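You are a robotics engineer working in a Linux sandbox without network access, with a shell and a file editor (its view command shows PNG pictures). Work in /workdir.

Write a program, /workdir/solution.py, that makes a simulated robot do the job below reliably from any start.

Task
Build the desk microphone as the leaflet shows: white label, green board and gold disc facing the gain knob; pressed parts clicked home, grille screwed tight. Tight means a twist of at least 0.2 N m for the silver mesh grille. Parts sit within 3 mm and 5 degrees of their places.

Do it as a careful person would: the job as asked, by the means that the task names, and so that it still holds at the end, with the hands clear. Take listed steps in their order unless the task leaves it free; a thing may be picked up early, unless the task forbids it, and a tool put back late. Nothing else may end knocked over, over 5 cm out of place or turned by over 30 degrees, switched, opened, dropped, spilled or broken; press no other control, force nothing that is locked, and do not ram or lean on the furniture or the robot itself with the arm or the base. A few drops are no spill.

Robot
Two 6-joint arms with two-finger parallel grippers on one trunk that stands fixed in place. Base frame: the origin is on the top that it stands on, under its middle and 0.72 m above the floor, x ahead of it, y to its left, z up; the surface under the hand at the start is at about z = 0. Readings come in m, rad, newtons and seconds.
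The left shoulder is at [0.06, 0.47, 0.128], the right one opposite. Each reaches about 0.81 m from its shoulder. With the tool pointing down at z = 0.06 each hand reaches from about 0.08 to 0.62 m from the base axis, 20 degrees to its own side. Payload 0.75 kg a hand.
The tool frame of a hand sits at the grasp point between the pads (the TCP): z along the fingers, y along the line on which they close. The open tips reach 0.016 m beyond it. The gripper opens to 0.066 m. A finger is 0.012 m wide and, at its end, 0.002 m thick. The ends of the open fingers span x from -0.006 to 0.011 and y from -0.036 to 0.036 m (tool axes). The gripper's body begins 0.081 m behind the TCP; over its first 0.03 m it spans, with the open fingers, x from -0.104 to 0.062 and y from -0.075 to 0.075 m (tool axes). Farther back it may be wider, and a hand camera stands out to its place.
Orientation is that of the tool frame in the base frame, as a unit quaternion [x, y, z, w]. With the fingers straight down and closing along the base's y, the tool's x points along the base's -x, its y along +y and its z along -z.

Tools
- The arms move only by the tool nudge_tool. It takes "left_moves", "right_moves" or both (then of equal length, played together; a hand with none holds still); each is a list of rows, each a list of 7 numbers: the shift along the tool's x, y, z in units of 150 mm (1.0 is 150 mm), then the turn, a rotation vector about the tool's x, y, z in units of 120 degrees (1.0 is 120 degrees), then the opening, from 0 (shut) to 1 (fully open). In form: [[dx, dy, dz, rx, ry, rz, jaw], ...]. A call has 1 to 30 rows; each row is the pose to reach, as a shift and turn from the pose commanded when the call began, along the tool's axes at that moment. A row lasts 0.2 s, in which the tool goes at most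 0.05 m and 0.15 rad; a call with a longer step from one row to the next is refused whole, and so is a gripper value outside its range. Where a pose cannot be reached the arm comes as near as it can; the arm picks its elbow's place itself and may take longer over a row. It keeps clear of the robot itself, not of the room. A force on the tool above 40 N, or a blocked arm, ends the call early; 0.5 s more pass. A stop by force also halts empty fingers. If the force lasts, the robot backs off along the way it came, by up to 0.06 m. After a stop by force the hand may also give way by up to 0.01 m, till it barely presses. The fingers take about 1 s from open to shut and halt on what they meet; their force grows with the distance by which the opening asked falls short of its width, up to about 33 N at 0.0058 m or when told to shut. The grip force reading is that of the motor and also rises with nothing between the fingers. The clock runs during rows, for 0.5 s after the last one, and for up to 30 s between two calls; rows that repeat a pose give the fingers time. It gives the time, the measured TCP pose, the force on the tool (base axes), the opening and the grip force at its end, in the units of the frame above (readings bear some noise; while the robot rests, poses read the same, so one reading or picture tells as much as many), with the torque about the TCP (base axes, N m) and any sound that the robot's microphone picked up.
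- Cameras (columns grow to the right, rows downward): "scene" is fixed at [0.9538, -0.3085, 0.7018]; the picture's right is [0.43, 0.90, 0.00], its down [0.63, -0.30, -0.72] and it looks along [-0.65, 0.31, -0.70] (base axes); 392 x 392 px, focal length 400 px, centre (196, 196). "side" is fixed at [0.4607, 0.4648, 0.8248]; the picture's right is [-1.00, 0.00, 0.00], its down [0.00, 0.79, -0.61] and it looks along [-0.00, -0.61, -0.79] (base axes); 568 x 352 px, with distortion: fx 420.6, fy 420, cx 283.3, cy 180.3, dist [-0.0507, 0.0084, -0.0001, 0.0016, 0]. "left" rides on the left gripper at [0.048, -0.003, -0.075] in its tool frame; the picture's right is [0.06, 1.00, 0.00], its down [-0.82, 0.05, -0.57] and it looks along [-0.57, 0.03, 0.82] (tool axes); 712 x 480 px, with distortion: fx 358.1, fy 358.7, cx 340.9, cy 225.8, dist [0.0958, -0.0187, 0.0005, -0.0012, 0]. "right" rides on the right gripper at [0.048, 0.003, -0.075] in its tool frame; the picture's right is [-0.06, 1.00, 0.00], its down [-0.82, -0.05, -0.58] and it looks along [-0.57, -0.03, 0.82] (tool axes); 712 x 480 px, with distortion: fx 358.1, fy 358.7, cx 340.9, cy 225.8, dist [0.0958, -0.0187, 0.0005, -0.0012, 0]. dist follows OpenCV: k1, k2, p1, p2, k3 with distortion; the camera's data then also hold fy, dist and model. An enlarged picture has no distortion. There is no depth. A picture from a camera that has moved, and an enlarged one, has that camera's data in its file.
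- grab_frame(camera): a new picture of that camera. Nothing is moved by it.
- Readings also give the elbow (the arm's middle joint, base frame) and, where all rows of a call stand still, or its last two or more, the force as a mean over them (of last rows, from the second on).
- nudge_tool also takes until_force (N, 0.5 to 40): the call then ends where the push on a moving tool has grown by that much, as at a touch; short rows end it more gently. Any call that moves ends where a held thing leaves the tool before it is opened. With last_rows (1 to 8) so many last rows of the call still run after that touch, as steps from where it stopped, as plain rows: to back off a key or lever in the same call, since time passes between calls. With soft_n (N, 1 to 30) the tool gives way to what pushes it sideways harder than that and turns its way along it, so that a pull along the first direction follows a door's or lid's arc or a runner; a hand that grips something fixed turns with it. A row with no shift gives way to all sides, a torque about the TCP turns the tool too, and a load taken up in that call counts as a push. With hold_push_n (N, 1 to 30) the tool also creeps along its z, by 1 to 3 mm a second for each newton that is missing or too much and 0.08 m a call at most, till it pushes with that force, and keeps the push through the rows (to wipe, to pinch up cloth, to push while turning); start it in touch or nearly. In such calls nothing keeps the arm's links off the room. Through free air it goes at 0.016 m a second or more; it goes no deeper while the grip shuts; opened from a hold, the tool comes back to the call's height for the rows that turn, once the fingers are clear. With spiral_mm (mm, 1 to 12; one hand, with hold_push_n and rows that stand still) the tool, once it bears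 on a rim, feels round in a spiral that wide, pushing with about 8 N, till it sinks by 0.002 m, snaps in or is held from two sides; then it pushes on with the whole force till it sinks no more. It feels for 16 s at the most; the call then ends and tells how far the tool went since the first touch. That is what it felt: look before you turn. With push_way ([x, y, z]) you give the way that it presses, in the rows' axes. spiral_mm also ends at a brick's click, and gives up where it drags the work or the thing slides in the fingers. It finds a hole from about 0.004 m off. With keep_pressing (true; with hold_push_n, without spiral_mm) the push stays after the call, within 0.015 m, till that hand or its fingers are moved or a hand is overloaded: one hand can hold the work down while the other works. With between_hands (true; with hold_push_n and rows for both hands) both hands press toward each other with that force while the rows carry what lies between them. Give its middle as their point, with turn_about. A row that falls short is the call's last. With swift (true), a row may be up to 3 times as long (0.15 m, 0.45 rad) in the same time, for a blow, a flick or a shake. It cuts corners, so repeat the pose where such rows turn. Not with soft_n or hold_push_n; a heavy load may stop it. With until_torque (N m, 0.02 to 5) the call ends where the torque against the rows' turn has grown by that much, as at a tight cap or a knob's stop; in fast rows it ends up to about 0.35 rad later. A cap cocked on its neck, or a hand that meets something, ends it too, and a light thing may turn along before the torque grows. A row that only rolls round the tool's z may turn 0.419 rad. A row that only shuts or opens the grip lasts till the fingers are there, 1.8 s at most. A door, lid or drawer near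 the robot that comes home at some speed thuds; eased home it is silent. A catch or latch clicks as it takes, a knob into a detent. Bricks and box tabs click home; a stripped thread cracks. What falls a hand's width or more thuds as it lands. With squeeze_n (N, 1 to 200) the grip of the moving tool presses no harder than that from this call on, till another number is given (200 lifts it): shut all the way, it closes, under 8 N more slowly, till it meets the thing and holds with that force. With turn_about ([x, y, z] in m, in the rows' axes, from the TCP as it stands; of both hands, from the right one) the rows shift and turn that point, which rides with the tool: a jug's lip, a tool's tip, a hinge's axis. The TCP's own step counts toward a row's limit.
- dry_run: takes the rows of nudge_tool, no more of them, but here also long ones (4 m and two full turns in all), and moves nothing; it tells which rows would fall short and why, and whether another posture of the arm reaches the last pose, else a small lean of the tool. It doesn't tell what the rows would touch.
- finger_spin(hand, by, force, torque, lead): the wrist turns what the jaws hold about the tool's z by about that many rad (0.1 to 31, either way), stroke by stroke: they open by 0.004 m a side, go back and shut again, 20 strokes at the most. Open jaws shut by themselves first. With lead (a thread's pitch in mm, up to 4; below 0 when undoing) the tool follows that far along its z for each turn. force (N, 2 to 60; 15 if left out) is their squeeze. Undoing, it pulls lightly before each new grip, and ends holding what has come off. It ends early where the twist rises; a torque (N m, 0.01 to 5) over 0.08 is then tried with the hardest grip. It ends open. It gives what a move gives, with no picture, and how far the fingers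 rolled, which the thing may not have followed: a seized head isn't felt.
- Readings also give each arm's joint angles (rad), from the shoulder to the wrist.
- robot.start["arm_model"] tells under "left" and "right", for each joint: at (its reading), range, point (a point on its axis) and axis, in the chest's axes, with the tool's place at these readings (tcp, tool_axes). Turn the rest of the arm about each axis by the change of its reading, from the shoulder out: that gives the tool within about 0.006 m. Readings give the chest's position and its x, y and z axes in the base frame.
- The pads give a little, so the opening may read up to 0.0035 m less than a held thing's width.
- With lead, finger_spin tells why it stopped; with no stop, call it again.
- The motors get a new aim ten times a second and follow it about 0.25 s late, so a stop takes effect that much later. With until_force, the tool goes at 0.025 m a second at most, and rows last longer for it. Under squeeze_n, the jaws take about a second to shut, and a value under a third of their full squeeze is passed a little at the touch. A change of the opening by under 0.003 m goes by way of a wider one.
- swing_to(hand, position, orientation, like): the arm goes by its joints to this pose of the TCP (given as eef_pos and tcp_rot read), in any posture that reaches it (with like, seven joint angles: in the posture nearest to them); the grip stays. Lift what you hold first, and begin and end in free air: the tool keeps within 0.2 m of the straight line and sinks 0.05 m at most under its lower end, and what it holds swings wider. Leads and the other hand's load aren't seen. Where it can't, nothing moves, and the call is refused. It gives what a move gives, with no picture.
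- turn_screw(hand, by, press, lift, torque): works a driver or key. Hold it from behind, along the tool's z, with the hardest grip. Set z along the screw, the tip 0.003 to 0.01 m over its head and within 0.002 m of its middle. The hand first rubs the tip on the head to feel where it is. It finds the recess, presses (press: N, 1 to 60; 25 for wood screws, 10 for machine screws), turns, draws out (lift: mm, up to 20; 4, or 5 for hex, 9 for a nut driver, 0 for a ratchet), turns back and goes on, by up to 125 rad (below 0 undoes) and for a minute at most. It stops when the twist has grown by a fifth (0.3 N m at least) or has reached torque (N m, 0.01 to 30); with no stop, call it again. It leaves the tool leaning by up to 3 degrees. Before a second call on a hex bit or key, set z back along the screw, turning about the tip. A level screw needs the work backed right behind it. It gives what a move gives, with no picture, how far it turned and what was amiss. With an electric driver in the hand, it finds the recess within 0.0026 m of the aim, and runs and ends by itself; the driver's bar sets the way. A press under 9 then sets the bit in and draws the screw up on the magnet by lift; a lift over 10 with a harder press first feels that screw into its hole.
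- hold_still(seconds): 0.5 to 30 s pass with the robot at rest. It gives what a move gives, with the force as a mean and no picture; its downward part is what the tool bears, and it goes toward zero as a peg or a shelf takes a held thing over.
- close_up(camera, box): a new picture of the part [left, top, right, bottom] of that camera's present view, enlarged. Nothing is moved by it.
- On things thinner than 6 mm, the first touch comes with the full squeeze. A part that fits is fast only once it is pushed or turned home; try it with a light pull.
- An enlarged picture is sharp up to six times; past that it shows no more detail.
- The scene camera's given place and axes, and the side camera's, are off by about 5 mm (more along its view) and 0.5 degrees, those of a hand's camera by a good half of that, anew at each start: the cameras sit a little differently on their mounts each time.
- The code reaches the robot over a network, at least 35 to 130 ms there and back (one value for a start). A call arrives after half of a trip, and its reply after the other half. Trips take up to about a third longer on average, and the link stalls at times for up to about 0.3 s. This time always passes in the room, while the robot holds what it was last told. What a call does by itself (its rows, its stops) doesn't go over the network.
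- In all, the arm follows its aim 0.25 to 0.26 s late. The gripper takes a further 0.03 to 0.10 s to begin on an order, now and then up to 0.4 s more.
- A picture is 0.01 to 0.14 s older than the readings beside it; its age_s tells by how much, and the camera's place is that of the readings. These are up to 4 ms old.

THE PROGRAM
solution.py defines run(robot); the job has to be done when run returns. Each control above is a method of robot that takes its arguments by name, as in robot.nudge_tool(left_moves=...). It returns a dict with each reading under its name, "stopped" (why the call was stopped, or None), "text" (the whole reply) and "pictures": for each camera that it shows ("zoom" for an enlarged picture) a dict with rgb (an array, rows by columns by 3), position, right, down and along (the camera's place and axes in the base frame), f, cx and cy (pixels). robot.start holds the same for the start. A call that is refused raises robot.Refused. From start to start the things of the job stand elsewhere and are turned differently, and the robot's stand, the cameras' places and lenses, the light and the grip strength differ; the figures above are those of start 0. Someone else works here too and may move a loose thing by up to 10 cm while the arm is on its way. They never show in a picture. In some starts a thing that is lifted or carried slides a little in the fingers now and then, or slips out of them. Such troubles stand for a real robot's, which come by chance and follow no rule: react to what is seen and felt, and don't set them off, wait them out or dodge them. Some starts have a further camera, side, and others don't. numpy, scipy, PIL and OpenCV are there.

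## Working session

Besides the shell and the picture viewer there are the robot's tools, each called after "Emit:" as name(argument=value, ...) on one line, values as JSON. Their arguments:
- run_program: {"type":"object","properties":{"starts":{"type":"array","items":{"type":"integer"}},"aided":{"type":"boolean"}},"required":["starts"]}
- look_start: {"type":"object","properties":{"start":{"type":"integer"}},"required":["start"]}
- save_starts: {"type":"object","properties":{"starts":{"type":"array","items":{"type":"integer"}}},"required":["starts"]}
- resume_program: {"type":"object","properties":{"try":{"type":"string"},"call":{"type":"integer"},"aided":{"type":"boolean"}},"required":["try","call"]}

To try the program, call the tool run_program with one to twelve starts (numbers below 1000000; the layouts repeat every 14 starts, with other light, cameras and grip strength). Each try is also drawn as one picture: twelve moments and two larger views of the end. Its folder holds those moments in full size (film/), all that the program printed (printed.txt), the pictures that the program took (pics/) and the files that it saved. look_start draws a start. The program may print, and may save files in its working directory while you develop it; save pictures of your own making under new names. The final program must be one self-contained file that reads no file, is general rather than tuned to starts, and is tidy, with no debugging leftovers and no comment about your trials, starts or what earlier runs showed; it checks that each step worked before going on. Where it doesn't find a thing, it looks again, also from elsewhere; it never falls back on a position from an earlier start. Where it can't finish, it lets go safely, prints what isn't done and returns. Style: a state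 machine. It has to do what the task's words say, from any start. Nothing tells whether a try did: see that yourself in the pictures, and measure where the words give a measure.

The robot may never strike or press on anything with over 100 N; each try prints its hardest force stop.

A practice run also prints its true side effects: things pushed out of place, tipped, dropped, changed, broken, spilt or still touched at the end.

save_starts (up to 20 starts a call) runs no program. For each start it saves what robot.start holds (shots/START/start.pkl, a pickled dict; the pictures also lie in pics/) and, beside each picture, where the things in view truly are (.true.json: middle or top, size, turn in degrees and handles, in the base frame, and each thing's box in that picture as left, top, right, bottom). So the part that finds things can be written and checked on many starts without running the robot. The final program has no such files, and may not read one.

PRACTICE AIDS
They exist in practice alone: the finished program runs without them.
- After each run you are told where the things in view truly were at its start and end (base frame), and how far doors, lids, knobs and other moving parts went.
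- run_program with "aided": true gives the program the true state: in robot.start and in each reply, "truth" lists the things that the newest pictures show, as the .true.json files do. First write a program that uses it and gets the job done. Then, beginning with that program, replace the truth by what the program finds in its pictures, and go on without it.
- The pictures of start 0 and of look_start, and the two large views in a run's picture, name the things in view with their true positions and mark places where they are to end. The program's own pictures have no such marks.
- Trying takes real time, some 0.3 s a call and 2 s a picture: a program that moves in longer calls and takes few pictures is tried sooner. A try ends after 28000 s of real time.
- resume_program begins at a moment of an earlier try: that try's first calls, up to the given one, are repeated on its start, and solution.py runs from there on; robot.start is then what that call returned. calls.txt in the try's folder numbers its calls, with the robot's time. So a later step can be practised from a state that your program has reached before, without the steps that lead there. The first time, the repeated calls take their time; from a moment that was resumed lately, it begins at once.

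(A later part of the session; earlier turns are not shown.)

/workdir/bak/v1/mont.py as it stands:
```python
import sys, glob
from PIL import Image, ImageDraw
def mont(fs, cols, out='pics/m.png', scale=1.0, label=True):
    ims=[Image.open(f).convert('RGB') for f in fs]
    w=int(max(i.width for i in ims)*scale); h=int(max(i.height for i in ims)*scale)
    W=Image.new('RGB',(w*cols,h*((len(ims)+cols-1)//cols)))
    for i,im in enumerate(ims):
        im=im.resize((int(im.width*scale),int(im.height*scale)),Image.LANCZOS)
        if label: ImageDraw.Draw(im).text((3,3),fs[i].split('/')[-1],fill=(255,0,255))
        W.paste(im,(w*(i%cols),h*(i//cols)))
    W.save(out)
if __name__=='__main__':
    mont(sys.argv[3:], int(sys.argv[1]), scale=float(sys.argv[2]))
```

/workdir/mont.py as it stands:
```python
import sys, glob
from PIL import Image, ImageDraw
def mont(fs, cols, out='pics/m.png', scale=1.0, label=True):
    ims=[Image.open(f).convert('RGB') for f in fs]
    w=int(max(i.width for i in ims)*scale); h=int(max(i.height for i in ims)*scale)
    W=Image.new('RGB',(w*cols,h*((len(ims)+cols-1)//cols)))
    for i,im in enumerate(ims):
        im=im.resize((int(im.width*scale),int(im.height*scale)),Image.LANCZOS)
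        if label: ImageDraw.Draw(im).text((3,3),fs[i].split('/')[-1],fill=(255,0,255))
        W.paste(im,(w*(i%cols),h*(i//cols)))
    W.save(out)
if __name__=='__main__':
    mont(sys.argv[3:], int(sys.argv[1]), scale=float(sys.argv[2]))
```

Emit:
run_program(starts=[56,57,58,61,62,66,69,74,80], aided=true)

```text
start 56: the simulator could not run this start; take another

start 57: the program ran to its end; ended at 1540 s after 1242 calls; force stops 0; side effects: none; picture: runs/043_start57/film.png
truly, at the start (base frame, m): microphone desk stand middle [0.366, 0.064, 0.037], turned 46.0 degrees; blue body tube middle [0.26, -0.16, 0.032], turned 46.0 degrees; gold trim ring middle [0.521, 0.108, 0.012], turned 46.0 degrees; red foam windscreen middle [0.588, 0.176, 0.036], turned 46.0 degrees; orange gain knob middle [0.333, -0.085, 0.014], turned 46.0 degrees; black shock mount middle [0.254, -0.022, 0.023], turned 46.0 degrees; microphone chassis middle [0.188, -0.09, 0.056], turned 46.0 degrees; gold microphone capsule middle [0.45, 0.178, 0.027], turned 46.0 degrees; silver mesh grille middle [0.516, 0.246, 0.036], turned 46.0 degrees; leaflet middle [0.186, 0.299, 0.133], turned 45.0 degrees; microphone kit board middle [0.395, 0.036, 0.004], turned 46.0 degrees
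truly, at the end (base frame, m): microphone desk stand middle [0.366, 0.064, 0.037], turned 46.0 degrees; blue body tube middle [0.259, -0.16, 0.032], turned 46.0 degrees; gold trim ring middle [0.521, 0.108, 0.012], turned 46.0 degrees; red foam windscreen middle [0.588, 0.176, 0.036], turned 46.0 degrees; orange gain knob middle [0.395, 0.036, 0.032], turned 20.0 degrees; black shock mount middle [-0.149, -0.279, 0.016], turned -12.0 degrees; microphone chassis middle [0.188, -0.091, 0.056], turned 46.0 degrees; gold microphone capsule middle [0.45, 0.178, 0.027], turned 46.0 degrees; silver mesh grille middle [0.516, 0.246, 0.036], turned 46.0 degrees; leaflet middle [0.186, 0.299, 0.133], turned 45.0 degrees; folded purple t-shirt middle [0.573, 0.532, 0.031], turned 46.0 degrees; teal t-shirt middle [0.412, 0.704, 0.028], its own corners (two of the hem, then the upper outer ends) [[0.367, 0.815, 0.002], [0.374, 0.66, 0.001], [0.373, 0.689, 0.017], [0.442, 0.787, 0.001]], the middle of its top edge [0.444, 0.639, 0.006], 21% lying open; folded purple t-shirt middle [0.574, 0.523, 0.01], turned 44.0 degrees
The gain knob is 1.7 mm beside and 0.5 mm above its place, and leans 1.7 degrees.
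The gain knob is in place.
Setback: the left arm was stopped on its way
Setback: the shock mount isn't where it seemed to be
Setback: the shock mount isn't where it seemed to be
Setback: the shock mount isn't where it seemed to be
Setback: the shock mount isn't where it seemed to be
Setback: the shock mount isn't where it seemed to be
Setback: the shock mount is nowhere to be seen
Setback: the shock mount isn't where it seemed to be
Setback: the shock mount isn't where it seemed to be
Not done: shock mount, chassis, body tube, trim ring, capsule, mesh grille, foam windscreen
calls 1242 sim 1539 real 3500

start 58: the simulator could not run this start; take another

start 61: the simulator could not run this start; take another

start 62: the program ran to its end; ended at 965 s after 604 calls; force stops 0; side effects: none; picture: runs/043_start62/film.png
truly, at the start (base frame, m): microphone desk stand middle [0.293, 0.001, 0.037], turned 44.0 degrees; blue body tube middle [0.18, -0.22, 0.032], turned 44.0 degrees; gold trim ring middle [0.449, 0.041, 0.012], turned 44.0 degrees; red foam windscreen middle [0.518, 0.107, 0.036], turned 44.0 degrees; orange gain knob middle [0.255, -0.147, 0.014], turned 44.0 degrees; black shock mount middle [0.179, -0.082, 0.023], turned 44.0 degrees; microphone chassis middle [0.11, -0.148, 0.056], turned 44.0 degrees; gold microphone capsule middle [0.38, 0.113, 0.027], turned 44.0 degrees; silver mesh grille middle [0.448, 0.179, 0.036], turned 44.0 degrees; leaflet middle [0.165, 0.273, 0.133], turned 38.0 degrees; microphone kit board middle [0.321, -0.028, 0.004], turned 44.0 degrees; folded purple t-shirt middle [0.502, 0.461, 0.031], turned 46.0 degrees; folded purple t-shirt middle [0.503, 0.453, 0.01],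 turned 44.0 degrees
truly, at the end (base frame, m): microphone desk stand middle [0.293, 0.0, 0.037], turned 43.0 degrees; blue body tube middle [0.293, 0.0, 0.124], turned -144.0 degrees; gold trim ring middle [0.293, 0.0, 0.154], turned 43.0 degrees; red foam windscreen middle [0.293, 0.0, 0.198], turned 46.0 degrees; orange gain knob middle [0.32, -0.029, 0.032], turned -66.0 degrees; black shock mount middle [0.293, 0.0, 0.073], turned 43.0 degrees; microphone chassis middle [0.293, 0.0, 0.126], turned 43.0 degrees; gold microphone capsule middle [0.293, 0.0, 0.187], turned 43.0 degrees; silver mesh grille middle [0.293, 0.0, 0.188], turned -69.0 degrees; folded purple t-shirt middle [0.502, 0.461, 0.031], turned 46.0 degrees; teal t-shirt middle [0.341, 0.633, 0.028], its own corners (two of the hem, then the upper outer ends) [[0.296, 0.744, 0.002], [0.303, 0.589, 0.001], [0.302, 0.618, 0.017], [0.371, 0.717, 0.001]], the middle of its top edge [0.374, 0.568, 0.006], 21% lying open; folded purple t-shirt middle [0.503, 0.453, 0.01], turned 44.0 degrees; leaflet middle [0.165, 0.273, 0.133], turned 38.0 degrees
The gain knob is 1.6 mm beside and 1.3 mm above its place, and leans 2.0 degrees.
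The gain knob is in place.
Setback: the right arm was stopped on its way
Setback: no grip takes the shock mount to its seat the way it lies
Setback: the right arm was stopped on its way
Setback: no grip takes the shock mount to its seat the way it lies
The shock mount is 0.5 mm beside and 0.8 mm above its place, and leans 0.2 degrees.
The shock mount is in place.
The chassis is 0.2 mm beside and 0.7 mm above its place, and leans 0.3 degrees.
The chassis is in place.
The body tube is 0.2 mm beside and -0.2 mm above its place, and leans 0.5 degrees.
The body tube is in place.
The trim ring is 0.6 mm beside and 0.2 mm above its place, and leans 0.1 degrees.
The trim ring is in place.
Setback: the left arm was stopped on its way
Setback: no grip takes the capsule to its seat the way it lies
Setback: no grip takes the capsule to its seat the way it lies
The capsule is 0.1 mm beside and 1.1 mm above its place, and leans 1.3 degrees.
The capsule is in place.
The mesh grille is 1.1 mm beside and 2.5 mm above its place, and leans 0.4 degrees.
The twist reads 0.44 N m.
The mesh grille is 0.9 mm beside and -0.7 mm above its place, and leans 0.2 degrees.
The mesh grille is in place.
The foam windscreen is 0.4 mm beside and 0.5 mm above its place, and leans 0.2 degrees.
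The foam windscreen is in place.
The microphone is built.
calls 604 sim 965 real 1747

start 66: the program ran to its end; ended at 1801 s after 1292 calls; force stops 0; side effects: none; picture: runs/043_start66/film.png
truly, at the start (base frame, m): microphone desk stand middle [0.295, 0.008, 0.037], turned 44.0 degrees; blue body tube middle [0.183, -0.214, 0.032], turned 44.0 degrees; gold trim ring middle [0.451, 0.048, 0.012], turned 44.0 degrees; red foam windscreen middle [0.519, 0.114, 0.036], turned 44.0 degrees; orange gain knob middle [0.258, -0.14, 0.014], turned 44.0 degrees; black shock mount middle [0.181, -0.076, 0.023], turned 44.0 degrees; microphone chassis middle [0.113, -0.142, 0.056], turned 44.0 degrees; gold microphone capsule middle [0.382, 0.12, 0.027], turned 44.0 degrees; silver mesh grille middle [0.45, 0.186, 0.036], turned 44.0 degrees; microphone kit board middle [0.323, -0.021, 0.004], turned 44.0 degrees; leaflet middle [0.165, 0.26, 0.133], turned 36.0 degrees; folded purple t-shirt middle [0.502, 0.461, 0.031], turned 46.0 degrees; folded purple t-shirt middle [0.503, 0.453, 0.01], turned 44.0 degrees
truly, at the end (base frame, m): microphone desk stand middle [0.291, 0.007, 0.037], turned 41.0 degrees; blue body tube middle [0.291, 0.007, 0.124], turned -161.0 degrees; gold trim ring middle [0.291, 0.007, 0.154], turned 39.0 degrees; red foam windscreen middle [0.292, 0.007, 0.198], turned 54.0 degrees; orange gain knob middle [0.318, -0.023, 0.032], turned -99.0 degrees; black shock mount middle [0.291, 0.007, 0.073], turned 41.0 degrees; microphone chassis middle [0.291, 0.007, 0.126], turned 40.0 degrees; gold microphone capsule middle [0.291, 0.007, 0.187], turned 41.0 degrees; silver mesh grille middle [0.291,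 0.007, 0.188], turned -60.0 degrees; folded purple t-shirt middle [0.502, 0.461, 0.031], turned 46.0 degrees; teal t-shirt middle [0.341, 0.633, 0.028], its own corners (two of the hem, then the upper outer ends) [[0.296, 0.744, 0.002], [0.303, 0.589, 0.001], [0.302, 0.618, 0.017], [0.371, 0.717, 0.001]], the middle of its top edge [0.374, 0.568, 0.006], 21% lying open; folded purple t-shirt middle [0.503, 0.453, 0.01], turned 44.0 degrees; leaflet middle [0.165, 0.26, 0.133], turned 36.0 degrees
The gain knob is 1.5 mm beside and 1.1 mm above its place, and leans 1.7 degrees.
The gain knob is in place.
The shock mount is 0.3 mm beside and 0.9 mm above its place, and leans 0.2 degrees.
The shock mount is in place.
The chassis is 0.1 mm beside and 0.4 mm above its place, and leans 0.2 degrees.
The chassis is in place.
The body tube is 0.5 mm beside and -0.1 mm above its place, and leans 0.2 degrees.
The body tube is in place.
The trim ring is 0.6 mm beside and 0.1 mm above its place, and leans 0.4 degrees.
The trim ring is in place.
Setback: the left arm was stopped on its way
Setback: the capsule isn't where it seemed to be
Setback: the capsule isn't where it seemed to be
Setback: the capsule isn't where it seemed to be
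Setback: the capsule isn't where it seemed to be
Setback: the capsule is nowhere to be seen
Setback: no grip takes the capsule to its seat the way it lies
Setback: no grip takes the capsule to its seat the way it lies
The capsule is 0.4 mm beside and 1.2 mm above its place, and leans 0.5 degrees.
The capsule is in place.
The mesh grille is 0.7 mm beside and 2.6 mm above its place, and leans 0.5 degrees.
The twist reads 0.43 N m.
The mesh grille is 1.3 mm beside and -1.2 mm above its place, and leans 0.5 degrees.
The mesh grille is in place.
The foam windscreen is 0.4 mm beside and 0.7 mm above its place, and leans 0.7 degrees.
The foam windscreen is in place.
The microphone is built.
calls 1292 sim 1801 real 3814

start 69: the program ran to its end; ended at 798 s after 509 calls; force stops 0; side effects: none; picture: runs/043_start69/film.png
truly, at the start (base frame, m): microphone desk stand middle [0.274, -0.014, 0.037], turned 48.0 degrees; blue body tube middle [0.174, -0.241, 0.032], turned 48.0 degrees; gold trim ring middle [0.427, 0.035, 0.012], turned 48.0 degrees; red foam windscreen middle [0.492, 0.105, 0.036], turned 48.0 degrees; orange gain knob middle [0.245, -0.164, 0.014], turned 48.0 degrees; black shock mount middle [0.165, -0.104, 0.023], turned 48.0 degrees; microphone chassis middle [0.101, -0.174, 0.056], turned 48.0 degrees; gold microphone capsule middle [0.354, 0.103, 0.027], turned 48.0 degrees; silver mesh grille middle [0.418, 0.173, 0.036], turned 48.0 degrees; microphone kit board middle [0.303, -0.041, 0.004], turned 48.0 degrees; leaflet middle [0.153, 0.237, 0.133], turned 48.0 degrees
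truly, at the end (base frame, m): microphone desk stand middle [0.273, -0.015, 0.037], turned 47.0 degrees; blue body tube middle [0.273, -0.015, 0.124], turned 158.0 degrees; gold trim ring middle [0.273, -0.015, 0.154], turned 22.0 degrees; red foam windscreen middle [0.273, -0.015, 0.198], turned 25.0 degrees; orange gain knob middle [0.302, -0.043, 0.032], turned -47.0 degrees; black shock mount middle [0.273, -0.015, 0.073], turned 47.0 degrees; microphone chassis middle [0.273, -0.015, 0.126], turned 46.0 degrees; gold microphone capsule middle [0.273, -0.015, 0.187], turned 46.0 degrees; silver mesh grille middle [0.273, -0.015, 0.188], turned -69.0 degrees; folded purple t-shirt middle [0.502, 0.461, 0.031], turned 46.0 degrees; folded purple t-shirt middle [0.503, 0.453, 0.01], turned 44.0 degrees; leaflet middle [0.153, 0.237, 0.133], turned 48.0 degrees
The gain knob is 1.4 mm beside and 1.0 mm above its place, and leans 1.5 degrees.
The gain knob is in place.
The shock mount is 0.3 mm beside and 0.8 mm above its place, and leans 0.2 degrees.
The shock mount is in place.
The chassis is 0.1 mm beside and 0.1 mm above its place, and leans 0.2 degrees.
The chassis is in place.
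Setback: the right arm was stopped on its way
Setback: no grip takes the body tube to its seat the way it lies
The body tube is 0.4 mm beside and -0.1 mm above its place, and leans 0.1 degrees.
The body tube is in place.
Setback: the right arm was stopped on its way
The trim ring is 0.7 mm beside and 0.3 mm above its place, and leans 0.2 degrees.
The trim ring is in place.
The capsule is 0.1 mm beside and 0.7 mm above its place, and leans 1.3 degrees.
The capsule is in place.
The mesh grille is 0.1 mm beside and 2.6 mm above its place, and leans 0.4 degrees.
The twist reads 0.46 N m.
The mesh grille is 0.6 mm beside and -0.5 mm above its place, and leans 0.4 degrees.
The mesh grille is in place.
The foam windscreen is 1.0 mm beside and 0.9 mm above its place, and leans 0.6 degrees.
The foam windscreen is in place.
The microphone is built.
calls 509 sim 798 real 1465

start 74: the program ran to its end; ended at 836 s after 1700 calls; force stops 0; side effects: dm tube on the floor; picture: runs/043_start74/film.png
truly, at the start (base frame, m): microphone desk stand middle [0.374, -0.082, 0.037], turned 137.0 degrees; blue body tube middle [0.601, -0.182, 0.032], turned 137.0 degrees; gold trim ring middle [0.325, 0.071, 0.012], turned 137.0 degrees; red foam windscreen middle [0.255, 0.136, 0.036], turned 137.0 degrees; orange gain knob middle [0.524, -0.111, 0.014], turned 137.0 degrees; black shock mount middle [0.463, -0.192, 0.023], turned 137.0 degrees; microphone chassis middle [0.533, -0.256, 0.056], turned 137.0 degrees; gold microphone capsule middle [0.257, -0.002, 0.027], turned 137.0 degrees; silver mesh grille middle [0.187, 0.062, 0.036], turned 137.0 degrees; leaflet middle [0.247, -0.323, 0.133], turned 138.0 degrees; microphone kit board middle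 [0.401, -0.053, 0.004], turned 137.0 degrees; orange t-shirt middle [0.573, -0.514, 0.028], its own corners (two of the hem, then the upper outer ends) [[0.684, -0.469, 0.002], [0.53, -0.476, 0.001], [0.558, -0.475, 0.017], [0.657, -0.544, 0.001]], the middle of its top edge [0.509, -0.546, 0.006], 21% lying open
truly, at the end (base frame, m): microphone desk stand middle [0.373, -0.083, 0.037], turned 137.0 degrees; blue body tube middle [0.688, 0.17, -0.696], turned 45.0 degrees; gold trim ring middle [0.325, 0.071, 0.012], turned 137.0 degrees; red foam windscreen middle [0.255, 0.135, 0.036], turned 137.0 degrees; orange gain knob middle [0.4, -0.053, 0.032], turned 134.0 degrees; black shock mount middle [0.373, -0.083, 0.073], turned 137.0 degrees; microphone chassis middle [0.373, -0.083, 0.126], turned 137.0 degrees; gold microphone capsule middle [0.257, -0.002, 0.027], turned 137.0 degrees; silver mesh grille middle [0.187, 0.062, 0.036], turned 137.0 degrees; leaflet middle [0.247, -0.323, 0.133], turned 138.0 degrees; orange t-shirt middle [0.573, -0.514, 0.028], its own corners (two of the hem, then the upper outer ends) [[0.684, -0.469, 0.002], [0.53, -0.476, 0.001], [0.558, -0.475, 0.017], [0.657, -0.544, 0.001]], the middle of its top edge [0.509, -0.546, 0.006], 21% lying open
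The gain knob is 0.7 mm beside and -0.0 mm above its place, and leans 0.6 degrees.
The gain knob is in place.
The shock mount is 0.4 mm beside and 0.9 mm above its place, and leans 0.2 degrees.
The shock mount is in place.
The chassis is 0.1 mm beside and 0.2 mm above its place, and leans 0.0 degrees.
The chassis is in place.
Setback: the right arm was stopped on its way
Setback: the body tube is nowhere to be seen
Setback: the body tube is nowhere to be seen
Setback: the body tube is nowhere to be seen
Setback: the body tube is nowhere to be seen
Setback: the body tube is nowhere to be seen
Setback: the body tube is nowhere to be seen
Setback: the body tube is nowhere to be seen
Setback: the body tube is nowhere to be seen
Not done: body tube, trim ring, capsule, mesh grille, foam windscreen
calls 1700 sim 836 real 2572

start 80: the program ran to its end; ended at 2380 s after 1364 calls; force stops 0; side effects: none; picture: runs/043_start80/film.png
truly, at the start (base frame, m): microphone desk stand middle [0.295, 0.008, 0.037], turned 44.0 degrees; blue body tube middle [0.183, -0.214, 0.032], turned 44.0 degrees; gold trim ring middle [0.451, 0.048, 0.012], turned 44.0 degrees; red foam windscreen middle [0.519, 0.115, 0.036], turned 44.0 degrees; orange gain knob middle [0.258, -0.14, 0.014], turned 44.0 degrees; black shock mount middle [0.181, -0.076, 0.023], turned 44.0 degrees; microphone chassis middle [0.113, -0.142, 0.056], turned 44.0 degrees; gold microphone capsule middle [0.381, 0.12, 0.027], turned 44.0 degrees; silver mesh grille middle [0.45, 0.186, 0.036], turned 44.0 degrees; leaflet middle [0.165, 0.26, 0.133], turned 36.0 degrees; microphone kit board middle [0.323, -0.021, 0.004], turned 44.0 degrees; folded purple t-shirt middle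 [0.502, 0.461, 0.031], turned 46.0 degrees; folded purple t-shirt middle [0.503, 0.453, 0.01], turned 44.0 degrees
truly, at the end (base frame, m): microphone desk stand middle [0.295, 0.007, 0.037], turned 44.0 degrees; blue body tube middle [0.183, -0.214, 0.032], turned 44.0 degrees; gold trim ring middle [0.452, 0.049, 0.012], turned 44.0 degrees; red foam windscreen middle [0.519, 0.114, 0.036], turned 44.0 degrees; orange gain knob middle [0.323, -0.022, 0.032], turned -52.0 degrees; black shock mount middle [0.295, 0.007, 0.073], turned 45.0 degrees; microphone chassis middle [0.434, 0.003, 0.029], turned 37.0 degrees; gold microphone capsule middle [0.381, 0.12, 0.027], turned 44.0 degrees; silver mesh grille middle [0.449, 0.186, 0.036], turned 44.0 degrees; folded purple t-shirt middle [0.502, 0.461, 0.031], turned 46.0 degrees; teal t-shirt middle [0.341, 0.633, 0.028], its own corners (two of the hem, then the upper outer ends) [[0.296, 0.744, 0.002], [0.303, 0.59, 0.001], [0.302, 0.618, 0.017], [0.371, 0.717, 0.001]], the middle of its top edge [0.373, 0.569, 0.006], 21% lying open; folded purple t-shirt middle [0.503, 0.453, 0.01], turned 44.0 degrees; leaflet middle [0.165, 0.26, 0.133], turned 36.0 degrees
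The gain knob is 1.5 mm beside and 1.0 mm above its place, and leans 1.5 degrees.
The gain knob is in place.
The shock mount is 0.3 mm beside and 0.8 mm above its place, and leans 0.2 degrees.
The shock mount is in place.
Setback: the right arm was stopped on its way
Setback: the chassis isn't where it seemed to be
Setback: the chassis is nowhere to be seen
Setback: the chassis isn't where it seemed to be
Setback: the chassis is nowhere to be seen
Setback: the chassis isn't where it seemed to be
Setback: the chassis is nowhere to be seen
Setback: the chassis isn't where it seemed to be
Setback: the chassis is nowhere to be seen
Not done: chassis, body tube, trim ring, capsule, mesh grille, foam windscreen
calls 1364 sim 2380 real 5228
```

```bash
cd /workdir; grep -n "STATE\|DROP\|TRUTH" runs/043_start80/log.txt | sed -n '/DROP/,$p' | head -14 | cut -c1-170; awk '/STATE examine/{c++} c==1' runs/043_start80/log.txt | head -40 | cut -c1-100; echo; grep -n "STATE\|DROP\|TRUTH" runs/043_start66/log.txt | sed -n '/DROP/,$p' | head -40 | cut -c1-170
```

```text
145:      DROP chassis row 11 of 17 [ 0.342 -0.068  0.208]
148:171 t189 STATE recover ['chassis'] right
149:174 t194 STATE choose ['chassis'] right [0.295, 0.007, 0.037] 44.0
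150:174 t194 STATE search ['chassis'] right
331:236 t199 STATE examine ['chassis'] right
355:244 t335 STATE recover ['chassis'] left
356:245 t343 STATE choose ['chassis'] left [0.295, 0.007, 0.037] 44.0
357:245 t343 STATE search ['chassis'] left
1069:475 t764 STATE recover ['chassis'] left
1070:475 t764 STATE choose ['chassis'] left [0.295, 0.007, 0.037] 44.0
1071:475 t764 STATE search ['chassis'] left
1252:536 t764 STATE examine ['chassis'] left
1274:540 t891 STATE recover ['chassis'] left
1275:541 t899 STATE choose ['chassis'] left [0.295, 0.007, 0.037] 44.0
236 t199 STATE examine ['chassis'] right
    238 calibrate s0.71 n302 d -0.4 5.6 4.1 -0.1 0.1 -0.2
    239 discover s0.62 n588 d -18.7 -2.1 1.9 -2.2 2.6 0.8
    242 fit_fallen s0.33 n593 d 5.3 1.4 -0.5 -2.7 3.2 8.0
    242 fit_fallen s0.31 n553 d 2.4 4.4 -0.5 2.1 -3.9 8.3
    242 fit_fallen s0.38 n521 d 2.3 -4.6 -0.4 2.7 -4.8 8.3
    242 fit_fallen s0.30 n575 d 5.3 -1.5 -0.4 0.1 -0.9 8.2
    242 fit_fallen s0.17 n553 d -6.2 -6.6 -8.8 1.4 8.2 -10.5
    242 fit_fallen s0.12 n581 d 13.7 1.9 -0.8 -0.5 -1.6 15.7
    242 fit_fallen s0.16 n615 d -2.2 -8.0 -6.3 4.9 3.3 -11.8
    242 fit_fallen s0.10 n644 d -3.6 -5.2 1.6 -0.5 2.4 -14.2
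    242 fit_fallen s0.11 n679 d -1.4 -4.9 -0.3 -3.6 1.8 8.7
    242 fit_fallen s0.10 n674 d -4.3 -4.2 -0.8 -1.7 3.4 8.0
    244 fit_fallen s0.13 n633 d -7.4 -11.0 -3.3 5.7 0.9 -14.1
    244 fit_fallen s0.33 n605 d 6.8 3.9 -1.8 0.1 -0.4 8.4
    244 fit_fallen s0.15 n606 d -10.3 -11.4 -3.7 0.3 4.7 -14.3
    244 fit_fallen s0.29 n598 d 8.7 5.6 -4.4 -2.8 5.4 7.7
    244 fit_fallen s0.39 n569 d 6.8 0.9 -1.8 0.1 -0.4 8.4
    244 fit_fallen s0.16 n544 d 3.9 -1.6 -1.5 2.8 3.1 3.2
    244 fit_fallen s0.15 n519 d -4.6 -13.8 -3.2 3.7 3.0 -14.7
    244 fit_fallen s0.10 n602 d -8.5 3.3 1.4 5.4 4.7 0.2
    244 fit_fallen s0.39 n557 d -10.5 -16.4 -1.8 0.2 -0.4 -21.6
    244 fit_fallen s0.08 n624 d 0.7 -0.4 -1.8 -0.9 1.0 5.4
  SETBACK the chassis isn't where it seemed to be
244 t335 STATE recover ['chassis'] left
245 t343 STATE choose ['chassis'] left [0.295, 0.007, 0.037] 44.0
245 t343 STATE search ['chassis'] left
    260 fit_fallen s0.03 n403 d 10.1 3.4 -1.8 -0.1 -0.9 -12.6
    260 fit_fallen s0.03 n409 d 5.4 0.6 -2.7 -0.9 -0.8 -5.5
    260 fit_fallen s0.05 n419 d -11.4 -16.3 -5.4 -0.2 -8.2 23.4
    260 fit_fallen s0.03 n427 d 6.2 10.4 4.7 3.8 4.0 -13.2
    260 fit_fallen s0.03 n418 d 12.8 -0.4 -1.1 0.1 -0.3 -13.6
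    260 fit_fallen s0.02 n434 d 6.8 -0.7 -2.5 -1.4 -0.6 -6.5
    260 fit_fallen s0.06 n432 d 0.7 -15.1 -2.1 -0.1 -2.8 19.2
    260 fit_fallen s0.05 n428 d -17.3 11.0 4.8 1.3 -3.1 20.3
    260 fit_fallen s0.03 n434 d -1.5 3.7 0.1 -2.8 -2.8 1.4
    260 fit_fallen s0.06 n392 d -12.8 2.8 10.3 10.2 -4.4 14.1
    261 fit_fallen s0.08 n431 d 1.7 0.9 1.7 1.4 2.3 -2.9
    261 fit_fallen s0.04 n425 d -0.6 -2.7 -2.6 -1.1 -0.9 2.3
    261 fit_fallen s0.08 n441 d 0.9 0.3 5.4 2.7 5.5 -2.7

264:      DROP capsule row 10 of 18 [0.254 0.056 0.3  ]
267:259 t369 STATE recover ['capsule'] left
268:262 t374 STATE choose ['capsule'] left [0.295, 0.007, 0.037] 44.0
269:262 t374 STATE search ['capsule'] left
390:306 t379 STATE examine ['capsule'] left
392:309 t433 STATE recover ['capsule'] right
393:310 t435 STATE choose ['capsule'] right [0.295, 0.007, 0.037] 44.0
394:310 t435 STATE search ['capsule'] right
515:355 t442 STATE examine ['capsule'] right
517:355 t442 STATE recover ['capsule'] right
518:355 t442 STATE choose ['capsule'] right [0.295, 0.007, 0.037] 44.0
519:355 t442 STATE search ['capsule'] right
1090:545 t677 STATE examine ['capsule'] right
1112:549 t715 STATE recover ['capsule'] right
1113:550 t719 STATE choose ['capsule'] right [0.295, 0.007, 0.037] 44.0
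1114:550 t719 STATE search ['capsule'] right
1815:780 t953 STATE examine ['capsule'] right
1817:780 t953 STATE recover ['capsule'] right
1818:780 t953 STATE choose ['capsule'] right [0.295, 0.007, 0.037] 44.0
1819:780 t953 STATE search ['capsule'] right
2521:1011 t1279 STATE recover ['capsule'] right
2522:1011 t1279 STATE choose ['capsule'] right [0.295, 0.007, 0.037] 44.0
2523:1011 t1279 STATE search ['capsule'] right
2644:1054 t1279 STATE examine ['capsule'] right
2655:1057 t1335 STATE choose ['capsule'] right [0.295, 0.007, 0.037] 44.0
2657:1057 t1335 STATE rearrange ['capsule'] right
2658:1057 t1335 STATE approach ['capsule'] right
2660:1060 t1350 STATE grasp ['capsule'] right
2666:1072 t1364 STATE choose ['capsule'] right [0.295, 0.007, 0.037] 44.0
2667:1072 t1364 STATE set_right ['capsule'] right
2670:1085 t1393 STATE examine ['capsule'] right
2681:1088 t1401 STATE choose ['capsule'] right [0.295, 0.007, 0.037] 44.0
2683:1088 t1401 STATE rearrange ['capsule'] right
2684:1088 t1401 STATE approach ['capsule'] right
2686:1091 t1415 STATE grasp ['capsule'] right
2692:1103 t1429 STATE choose ['capsule'] right [0.295, 0.007, 0.037] 44.0
2693:1103 t1429 STATE set_right ['capsule'] right
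2695:1114 t1455 STATE examine ['capsule'] right
2706:1117 t1463 STATE choose ['capsule'] right [0.295, 0.007, 0.037] 44.0
2707:1117 t1463 STATE approach ['capsule'] right
```

```bash
cd /workdir && sed -n '390,392p;515,517p;1090,1112p;2644,2656p' runs/043_start66/log.txt | cut -c1-100; du -sh runs/043*; o=runs/043_start80/o; python3 mont.py 3 0.6 $(ls $o/0242*jpg | sed -n '1p;3p') $(ls $o/0244*jpg | sed -n '5p') $(ls runs/043_start66/o/0309*jpg runs/043_start66/o/1057*jpg | head -2) runs/043_start66/film/06*
```

```text
306 t379 STATE examine ['capsule'] left
  SETBACK the capsule isn't where it seemed to be
309 t433 STATE recover ['capsule'] right
355 t442 STATE examine ['capsule'] right
  SETBACK the capsule isn't where it seemed to be
355 t442 STATE recover ['capsule'] right
545 t677 STATE examine ['capsule'] right
    547 fit_fallen s0.11 n182 d -7.8 -0.4 -1.0 -1.1 2.4 -15.2
    547 fit_fallen s0.45 n151 d 2.6 -5.2 5.4 -2.6 -1.7 14.1
    547 fit_fallen s0.40 n247 d 7.9 5.8 0.4 -7.8 0.9 -16.8
    547 fit_fallen s0.11 n178 d -3.6 5.3 0.2 -0.9 -2.3 3.8
    547 fit_fallen s0.13 n187 d -1.2 -1.0 -0.9 1.2 2.8 4.6
    547 fit_fallen s0.31 n173 d -7.8 5.0 1.8 -6.2 6.8 -9.9
    547 fit_fallen s0.13 n161 d -1.6 -1.8 -2.3 -1.4 -4.0 -3.6
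    547 fit_fallen s0.30 n190 d 4.6 1.0 2.4 -1.9 0.3 13.0
    547 fit_fallen s0.25 n162 d 6.9 -5.7 -1.5 1.3 1.3 13.8
    547 fit_fallen s0.25 n150 d -5.4 2.2 -3.1 -0.7 3.5 -15.0
    549 fit_fallen s0.10 n181 d -5.8 -3.4 1.9 -0.3 1.3 19.3
    549 fit_fallen s0.08 n184 d -2.4 6.6 -1.5 -1.3 0.1 -5.0
    549 fit_fallen s0.12 n169 d 4.8 -5.3 1.7 1.8 0.4 -7.6
    549 fit_fallen s0.08 n159 d -6.6 -1.2 -3.4 -0.3 0.5 -3.9
    549 fit_fallen s0.13 n191 d 2.3 -9.4 3.9 -2.9 -7.8 -8.3
    549 fit_fallen s0.08 n178 d -1.7 2.4 -2.4 -2.7 1.5 3.8
    549 fit_fallen s0.17 n182 d 0.5 2.0 1.6 6.4 3.8 4.9
    549 fit_fallen s0.14 n179 d 2.6 1.5 0.8 2.0 -0.2 -5.4
    549 fit_fallen s0.11 n182 d -3.5 -7.0 -1.7 2.9 -4.2 6.3
    549 fit_fallen s0.11 n179 d 3.2 -6.7 4.2 3.9 5.9 0.3
  SETBACK the capsule isn't where it seemed to be
549 t715 STATE recover ['capsule'] right
1054 t1279 STATE examine ['capsule'] right
    1057 fit_fallen s0.66 n221 d -2.8 -4.4 0.6 -0.1 -0.4 -13.2
    1057 fit_fallen s0.23 n246 d 2.6 -2.9 -7.3 4.6 5.8 -8.5
    1057 fit_fallen s0.66 n221 d 6.2 4.6 0.6 -0.2 -0.3 16.8
    1057 fit_fallen s0.35 n240 d -0.6 -4.9 -1.0 -3.2 2.3 -12.2
    1057 fit_fallen s0.24 n263 d -3.1 0.3 -2.3 -2.8 4.9 -13.9
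    1057 fit_fallen s0.23 n257 d 4.7 -7.3 -5.5 -0.2 1.2 10.1
    1057 fit_fallen s0.23 n245 d -4.8 5.2 0.9 14.0 5.4 14.7
    1057 fit_fallen s0.26 n258 d 8.6 -4.6 -5.1 1.6 0.5 -11.0
    1057 fit_fallen s0.42 n235 d 1.9 1.6 -6.5 -8.2 -12.2 -4.6
    1057 fit_fallen s0.15 n255 d 3.0 -2.0 -5.7 -1.3 5.3 -9.6
1057 t1335 STATE choose ['capsule'] right [0.295, 0.007, 0.037] 44.0
  SETBACK no grip takes the capsule to its seat the way it lies
781M	runs/043_start57
235M	runs/043_start62
682M	runs/043_start66
210M	runs/043_start69
794M	runs/043_start74
970M	runs/043_start80ls: cannot access 'runs/043_start66/o/0309*jpg': No such file or directory
```

View /workdir/pics/m.png

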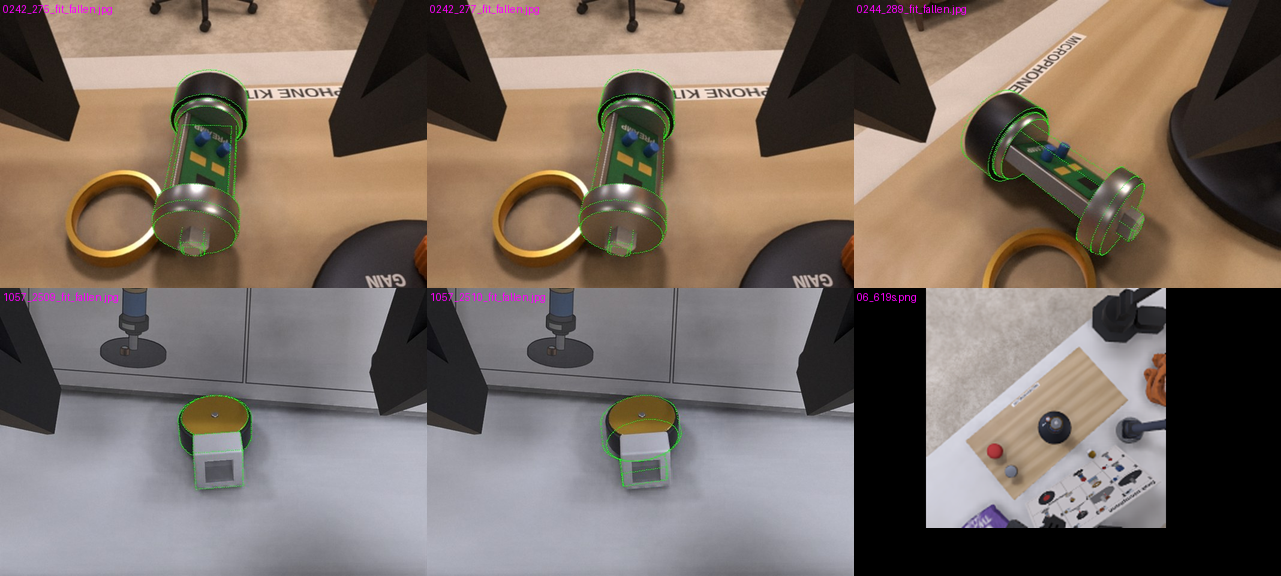

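```bash
cd /workdir && df -h . | tail -1 && ls && wc -l *.py | tail -50
```

```text
/dev/vda        252G  9.5G   72G  12% /
__pycache__
arm.py
bak
bench.py
build.py
cur.txt
data.py
dev.py
devrun.py
df2.py
dimfit.py
e1.py
ed.py
final.py
fits1.pkl
job.py
mont.py
o1.txt
o2.txt
parts.py
parts.txt
pics
runs
search.py
shapes_dev.py
shots
solution.py
start0
stats.py
stub.py
stub_drop.py
sv.py
t1.py
t10.py
t11.py
t12.py
t13.py
t14.py
t15.py
t16.py
t17.py
t18.py
t19.py
t2.py
t20.py
t21.py
t22.py
t23.py
t24.py
t25.py
t26.py
t27.py
t28.py
t29.py
t3.py
t30.py
t31.py
t32.py
t33.py
t34.py
t35.py
t4.py
t5.py
t6.py
t7.py
t8.py
t9.py
vision.py
xp.py
xp2.py
xp3.py
xp4.py
xp5.py
    47 parts.py
   162 search.py
    57 shapes_dev.py
     5 solution.py
    18 stats.py
     3 stub.py
     5 stub_drop.py
     7 sv.py
    20 t1.py
    12 t10.py
    27 t11.py
    17 t12.py
     8 t13.py
     5 t14.py
    11 t15.py
    10 t16.py
    18 t17.py
    14 t18.py
    11 t19.py
    46 t2.py
    13 t20.py
    10 t21.py
     6 t22.py
    10 t23.py
    36 t24.py
     7 t25.py
     7 t26.py
     8 t27.py
    16 t28.py
    12 t29.py
    13 t3.py
    25 t30.py
    17 t31.py
    24 t32.py
    39 t33.py
    12 t34.py
    12 t35.py
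    27 t4.py
    45 t5.py
     6 t6.py
    20 t7.py
    27 t8.py
    11 t9.py
   415 vision.py
   139 xp.py
    24 xp2.py
    20 xp3.py
    42 xp4.py
    13 xp5.py
  4947 total
17:50 fixes: slide search (find_slid), put_back state, release opening; build.py -> final.py. running 6 aided next
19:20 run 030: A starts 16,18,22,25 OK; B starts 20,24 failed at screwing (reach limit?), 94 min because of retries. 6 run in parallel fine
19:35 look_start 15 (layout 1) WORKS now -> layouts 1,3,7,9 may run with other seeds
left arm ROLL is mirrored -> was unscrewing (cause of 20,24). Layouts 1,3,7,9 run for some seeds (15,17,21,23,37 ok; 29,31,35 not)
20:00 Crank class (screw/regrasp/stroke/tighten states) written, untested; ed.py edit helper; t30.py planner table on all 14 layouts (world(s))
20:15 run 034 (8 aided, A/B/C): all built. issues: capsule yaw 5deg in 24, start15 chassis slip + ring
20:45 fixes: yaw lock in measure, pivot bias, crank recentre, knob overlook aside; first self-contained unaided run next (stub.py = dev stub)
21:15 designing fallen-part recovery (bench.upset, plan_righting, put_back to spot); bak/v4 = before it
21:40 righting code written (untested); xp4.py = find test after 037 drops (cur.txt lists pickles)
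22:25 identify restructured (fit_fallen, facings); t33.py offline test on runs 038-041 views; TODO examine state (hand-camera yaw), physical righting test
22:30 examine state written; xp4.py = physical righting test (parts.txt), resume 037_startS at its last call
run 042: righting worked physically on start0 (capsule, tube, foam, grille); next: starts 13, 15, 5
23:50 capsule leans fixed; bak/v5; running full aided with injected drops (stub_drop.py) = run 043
```

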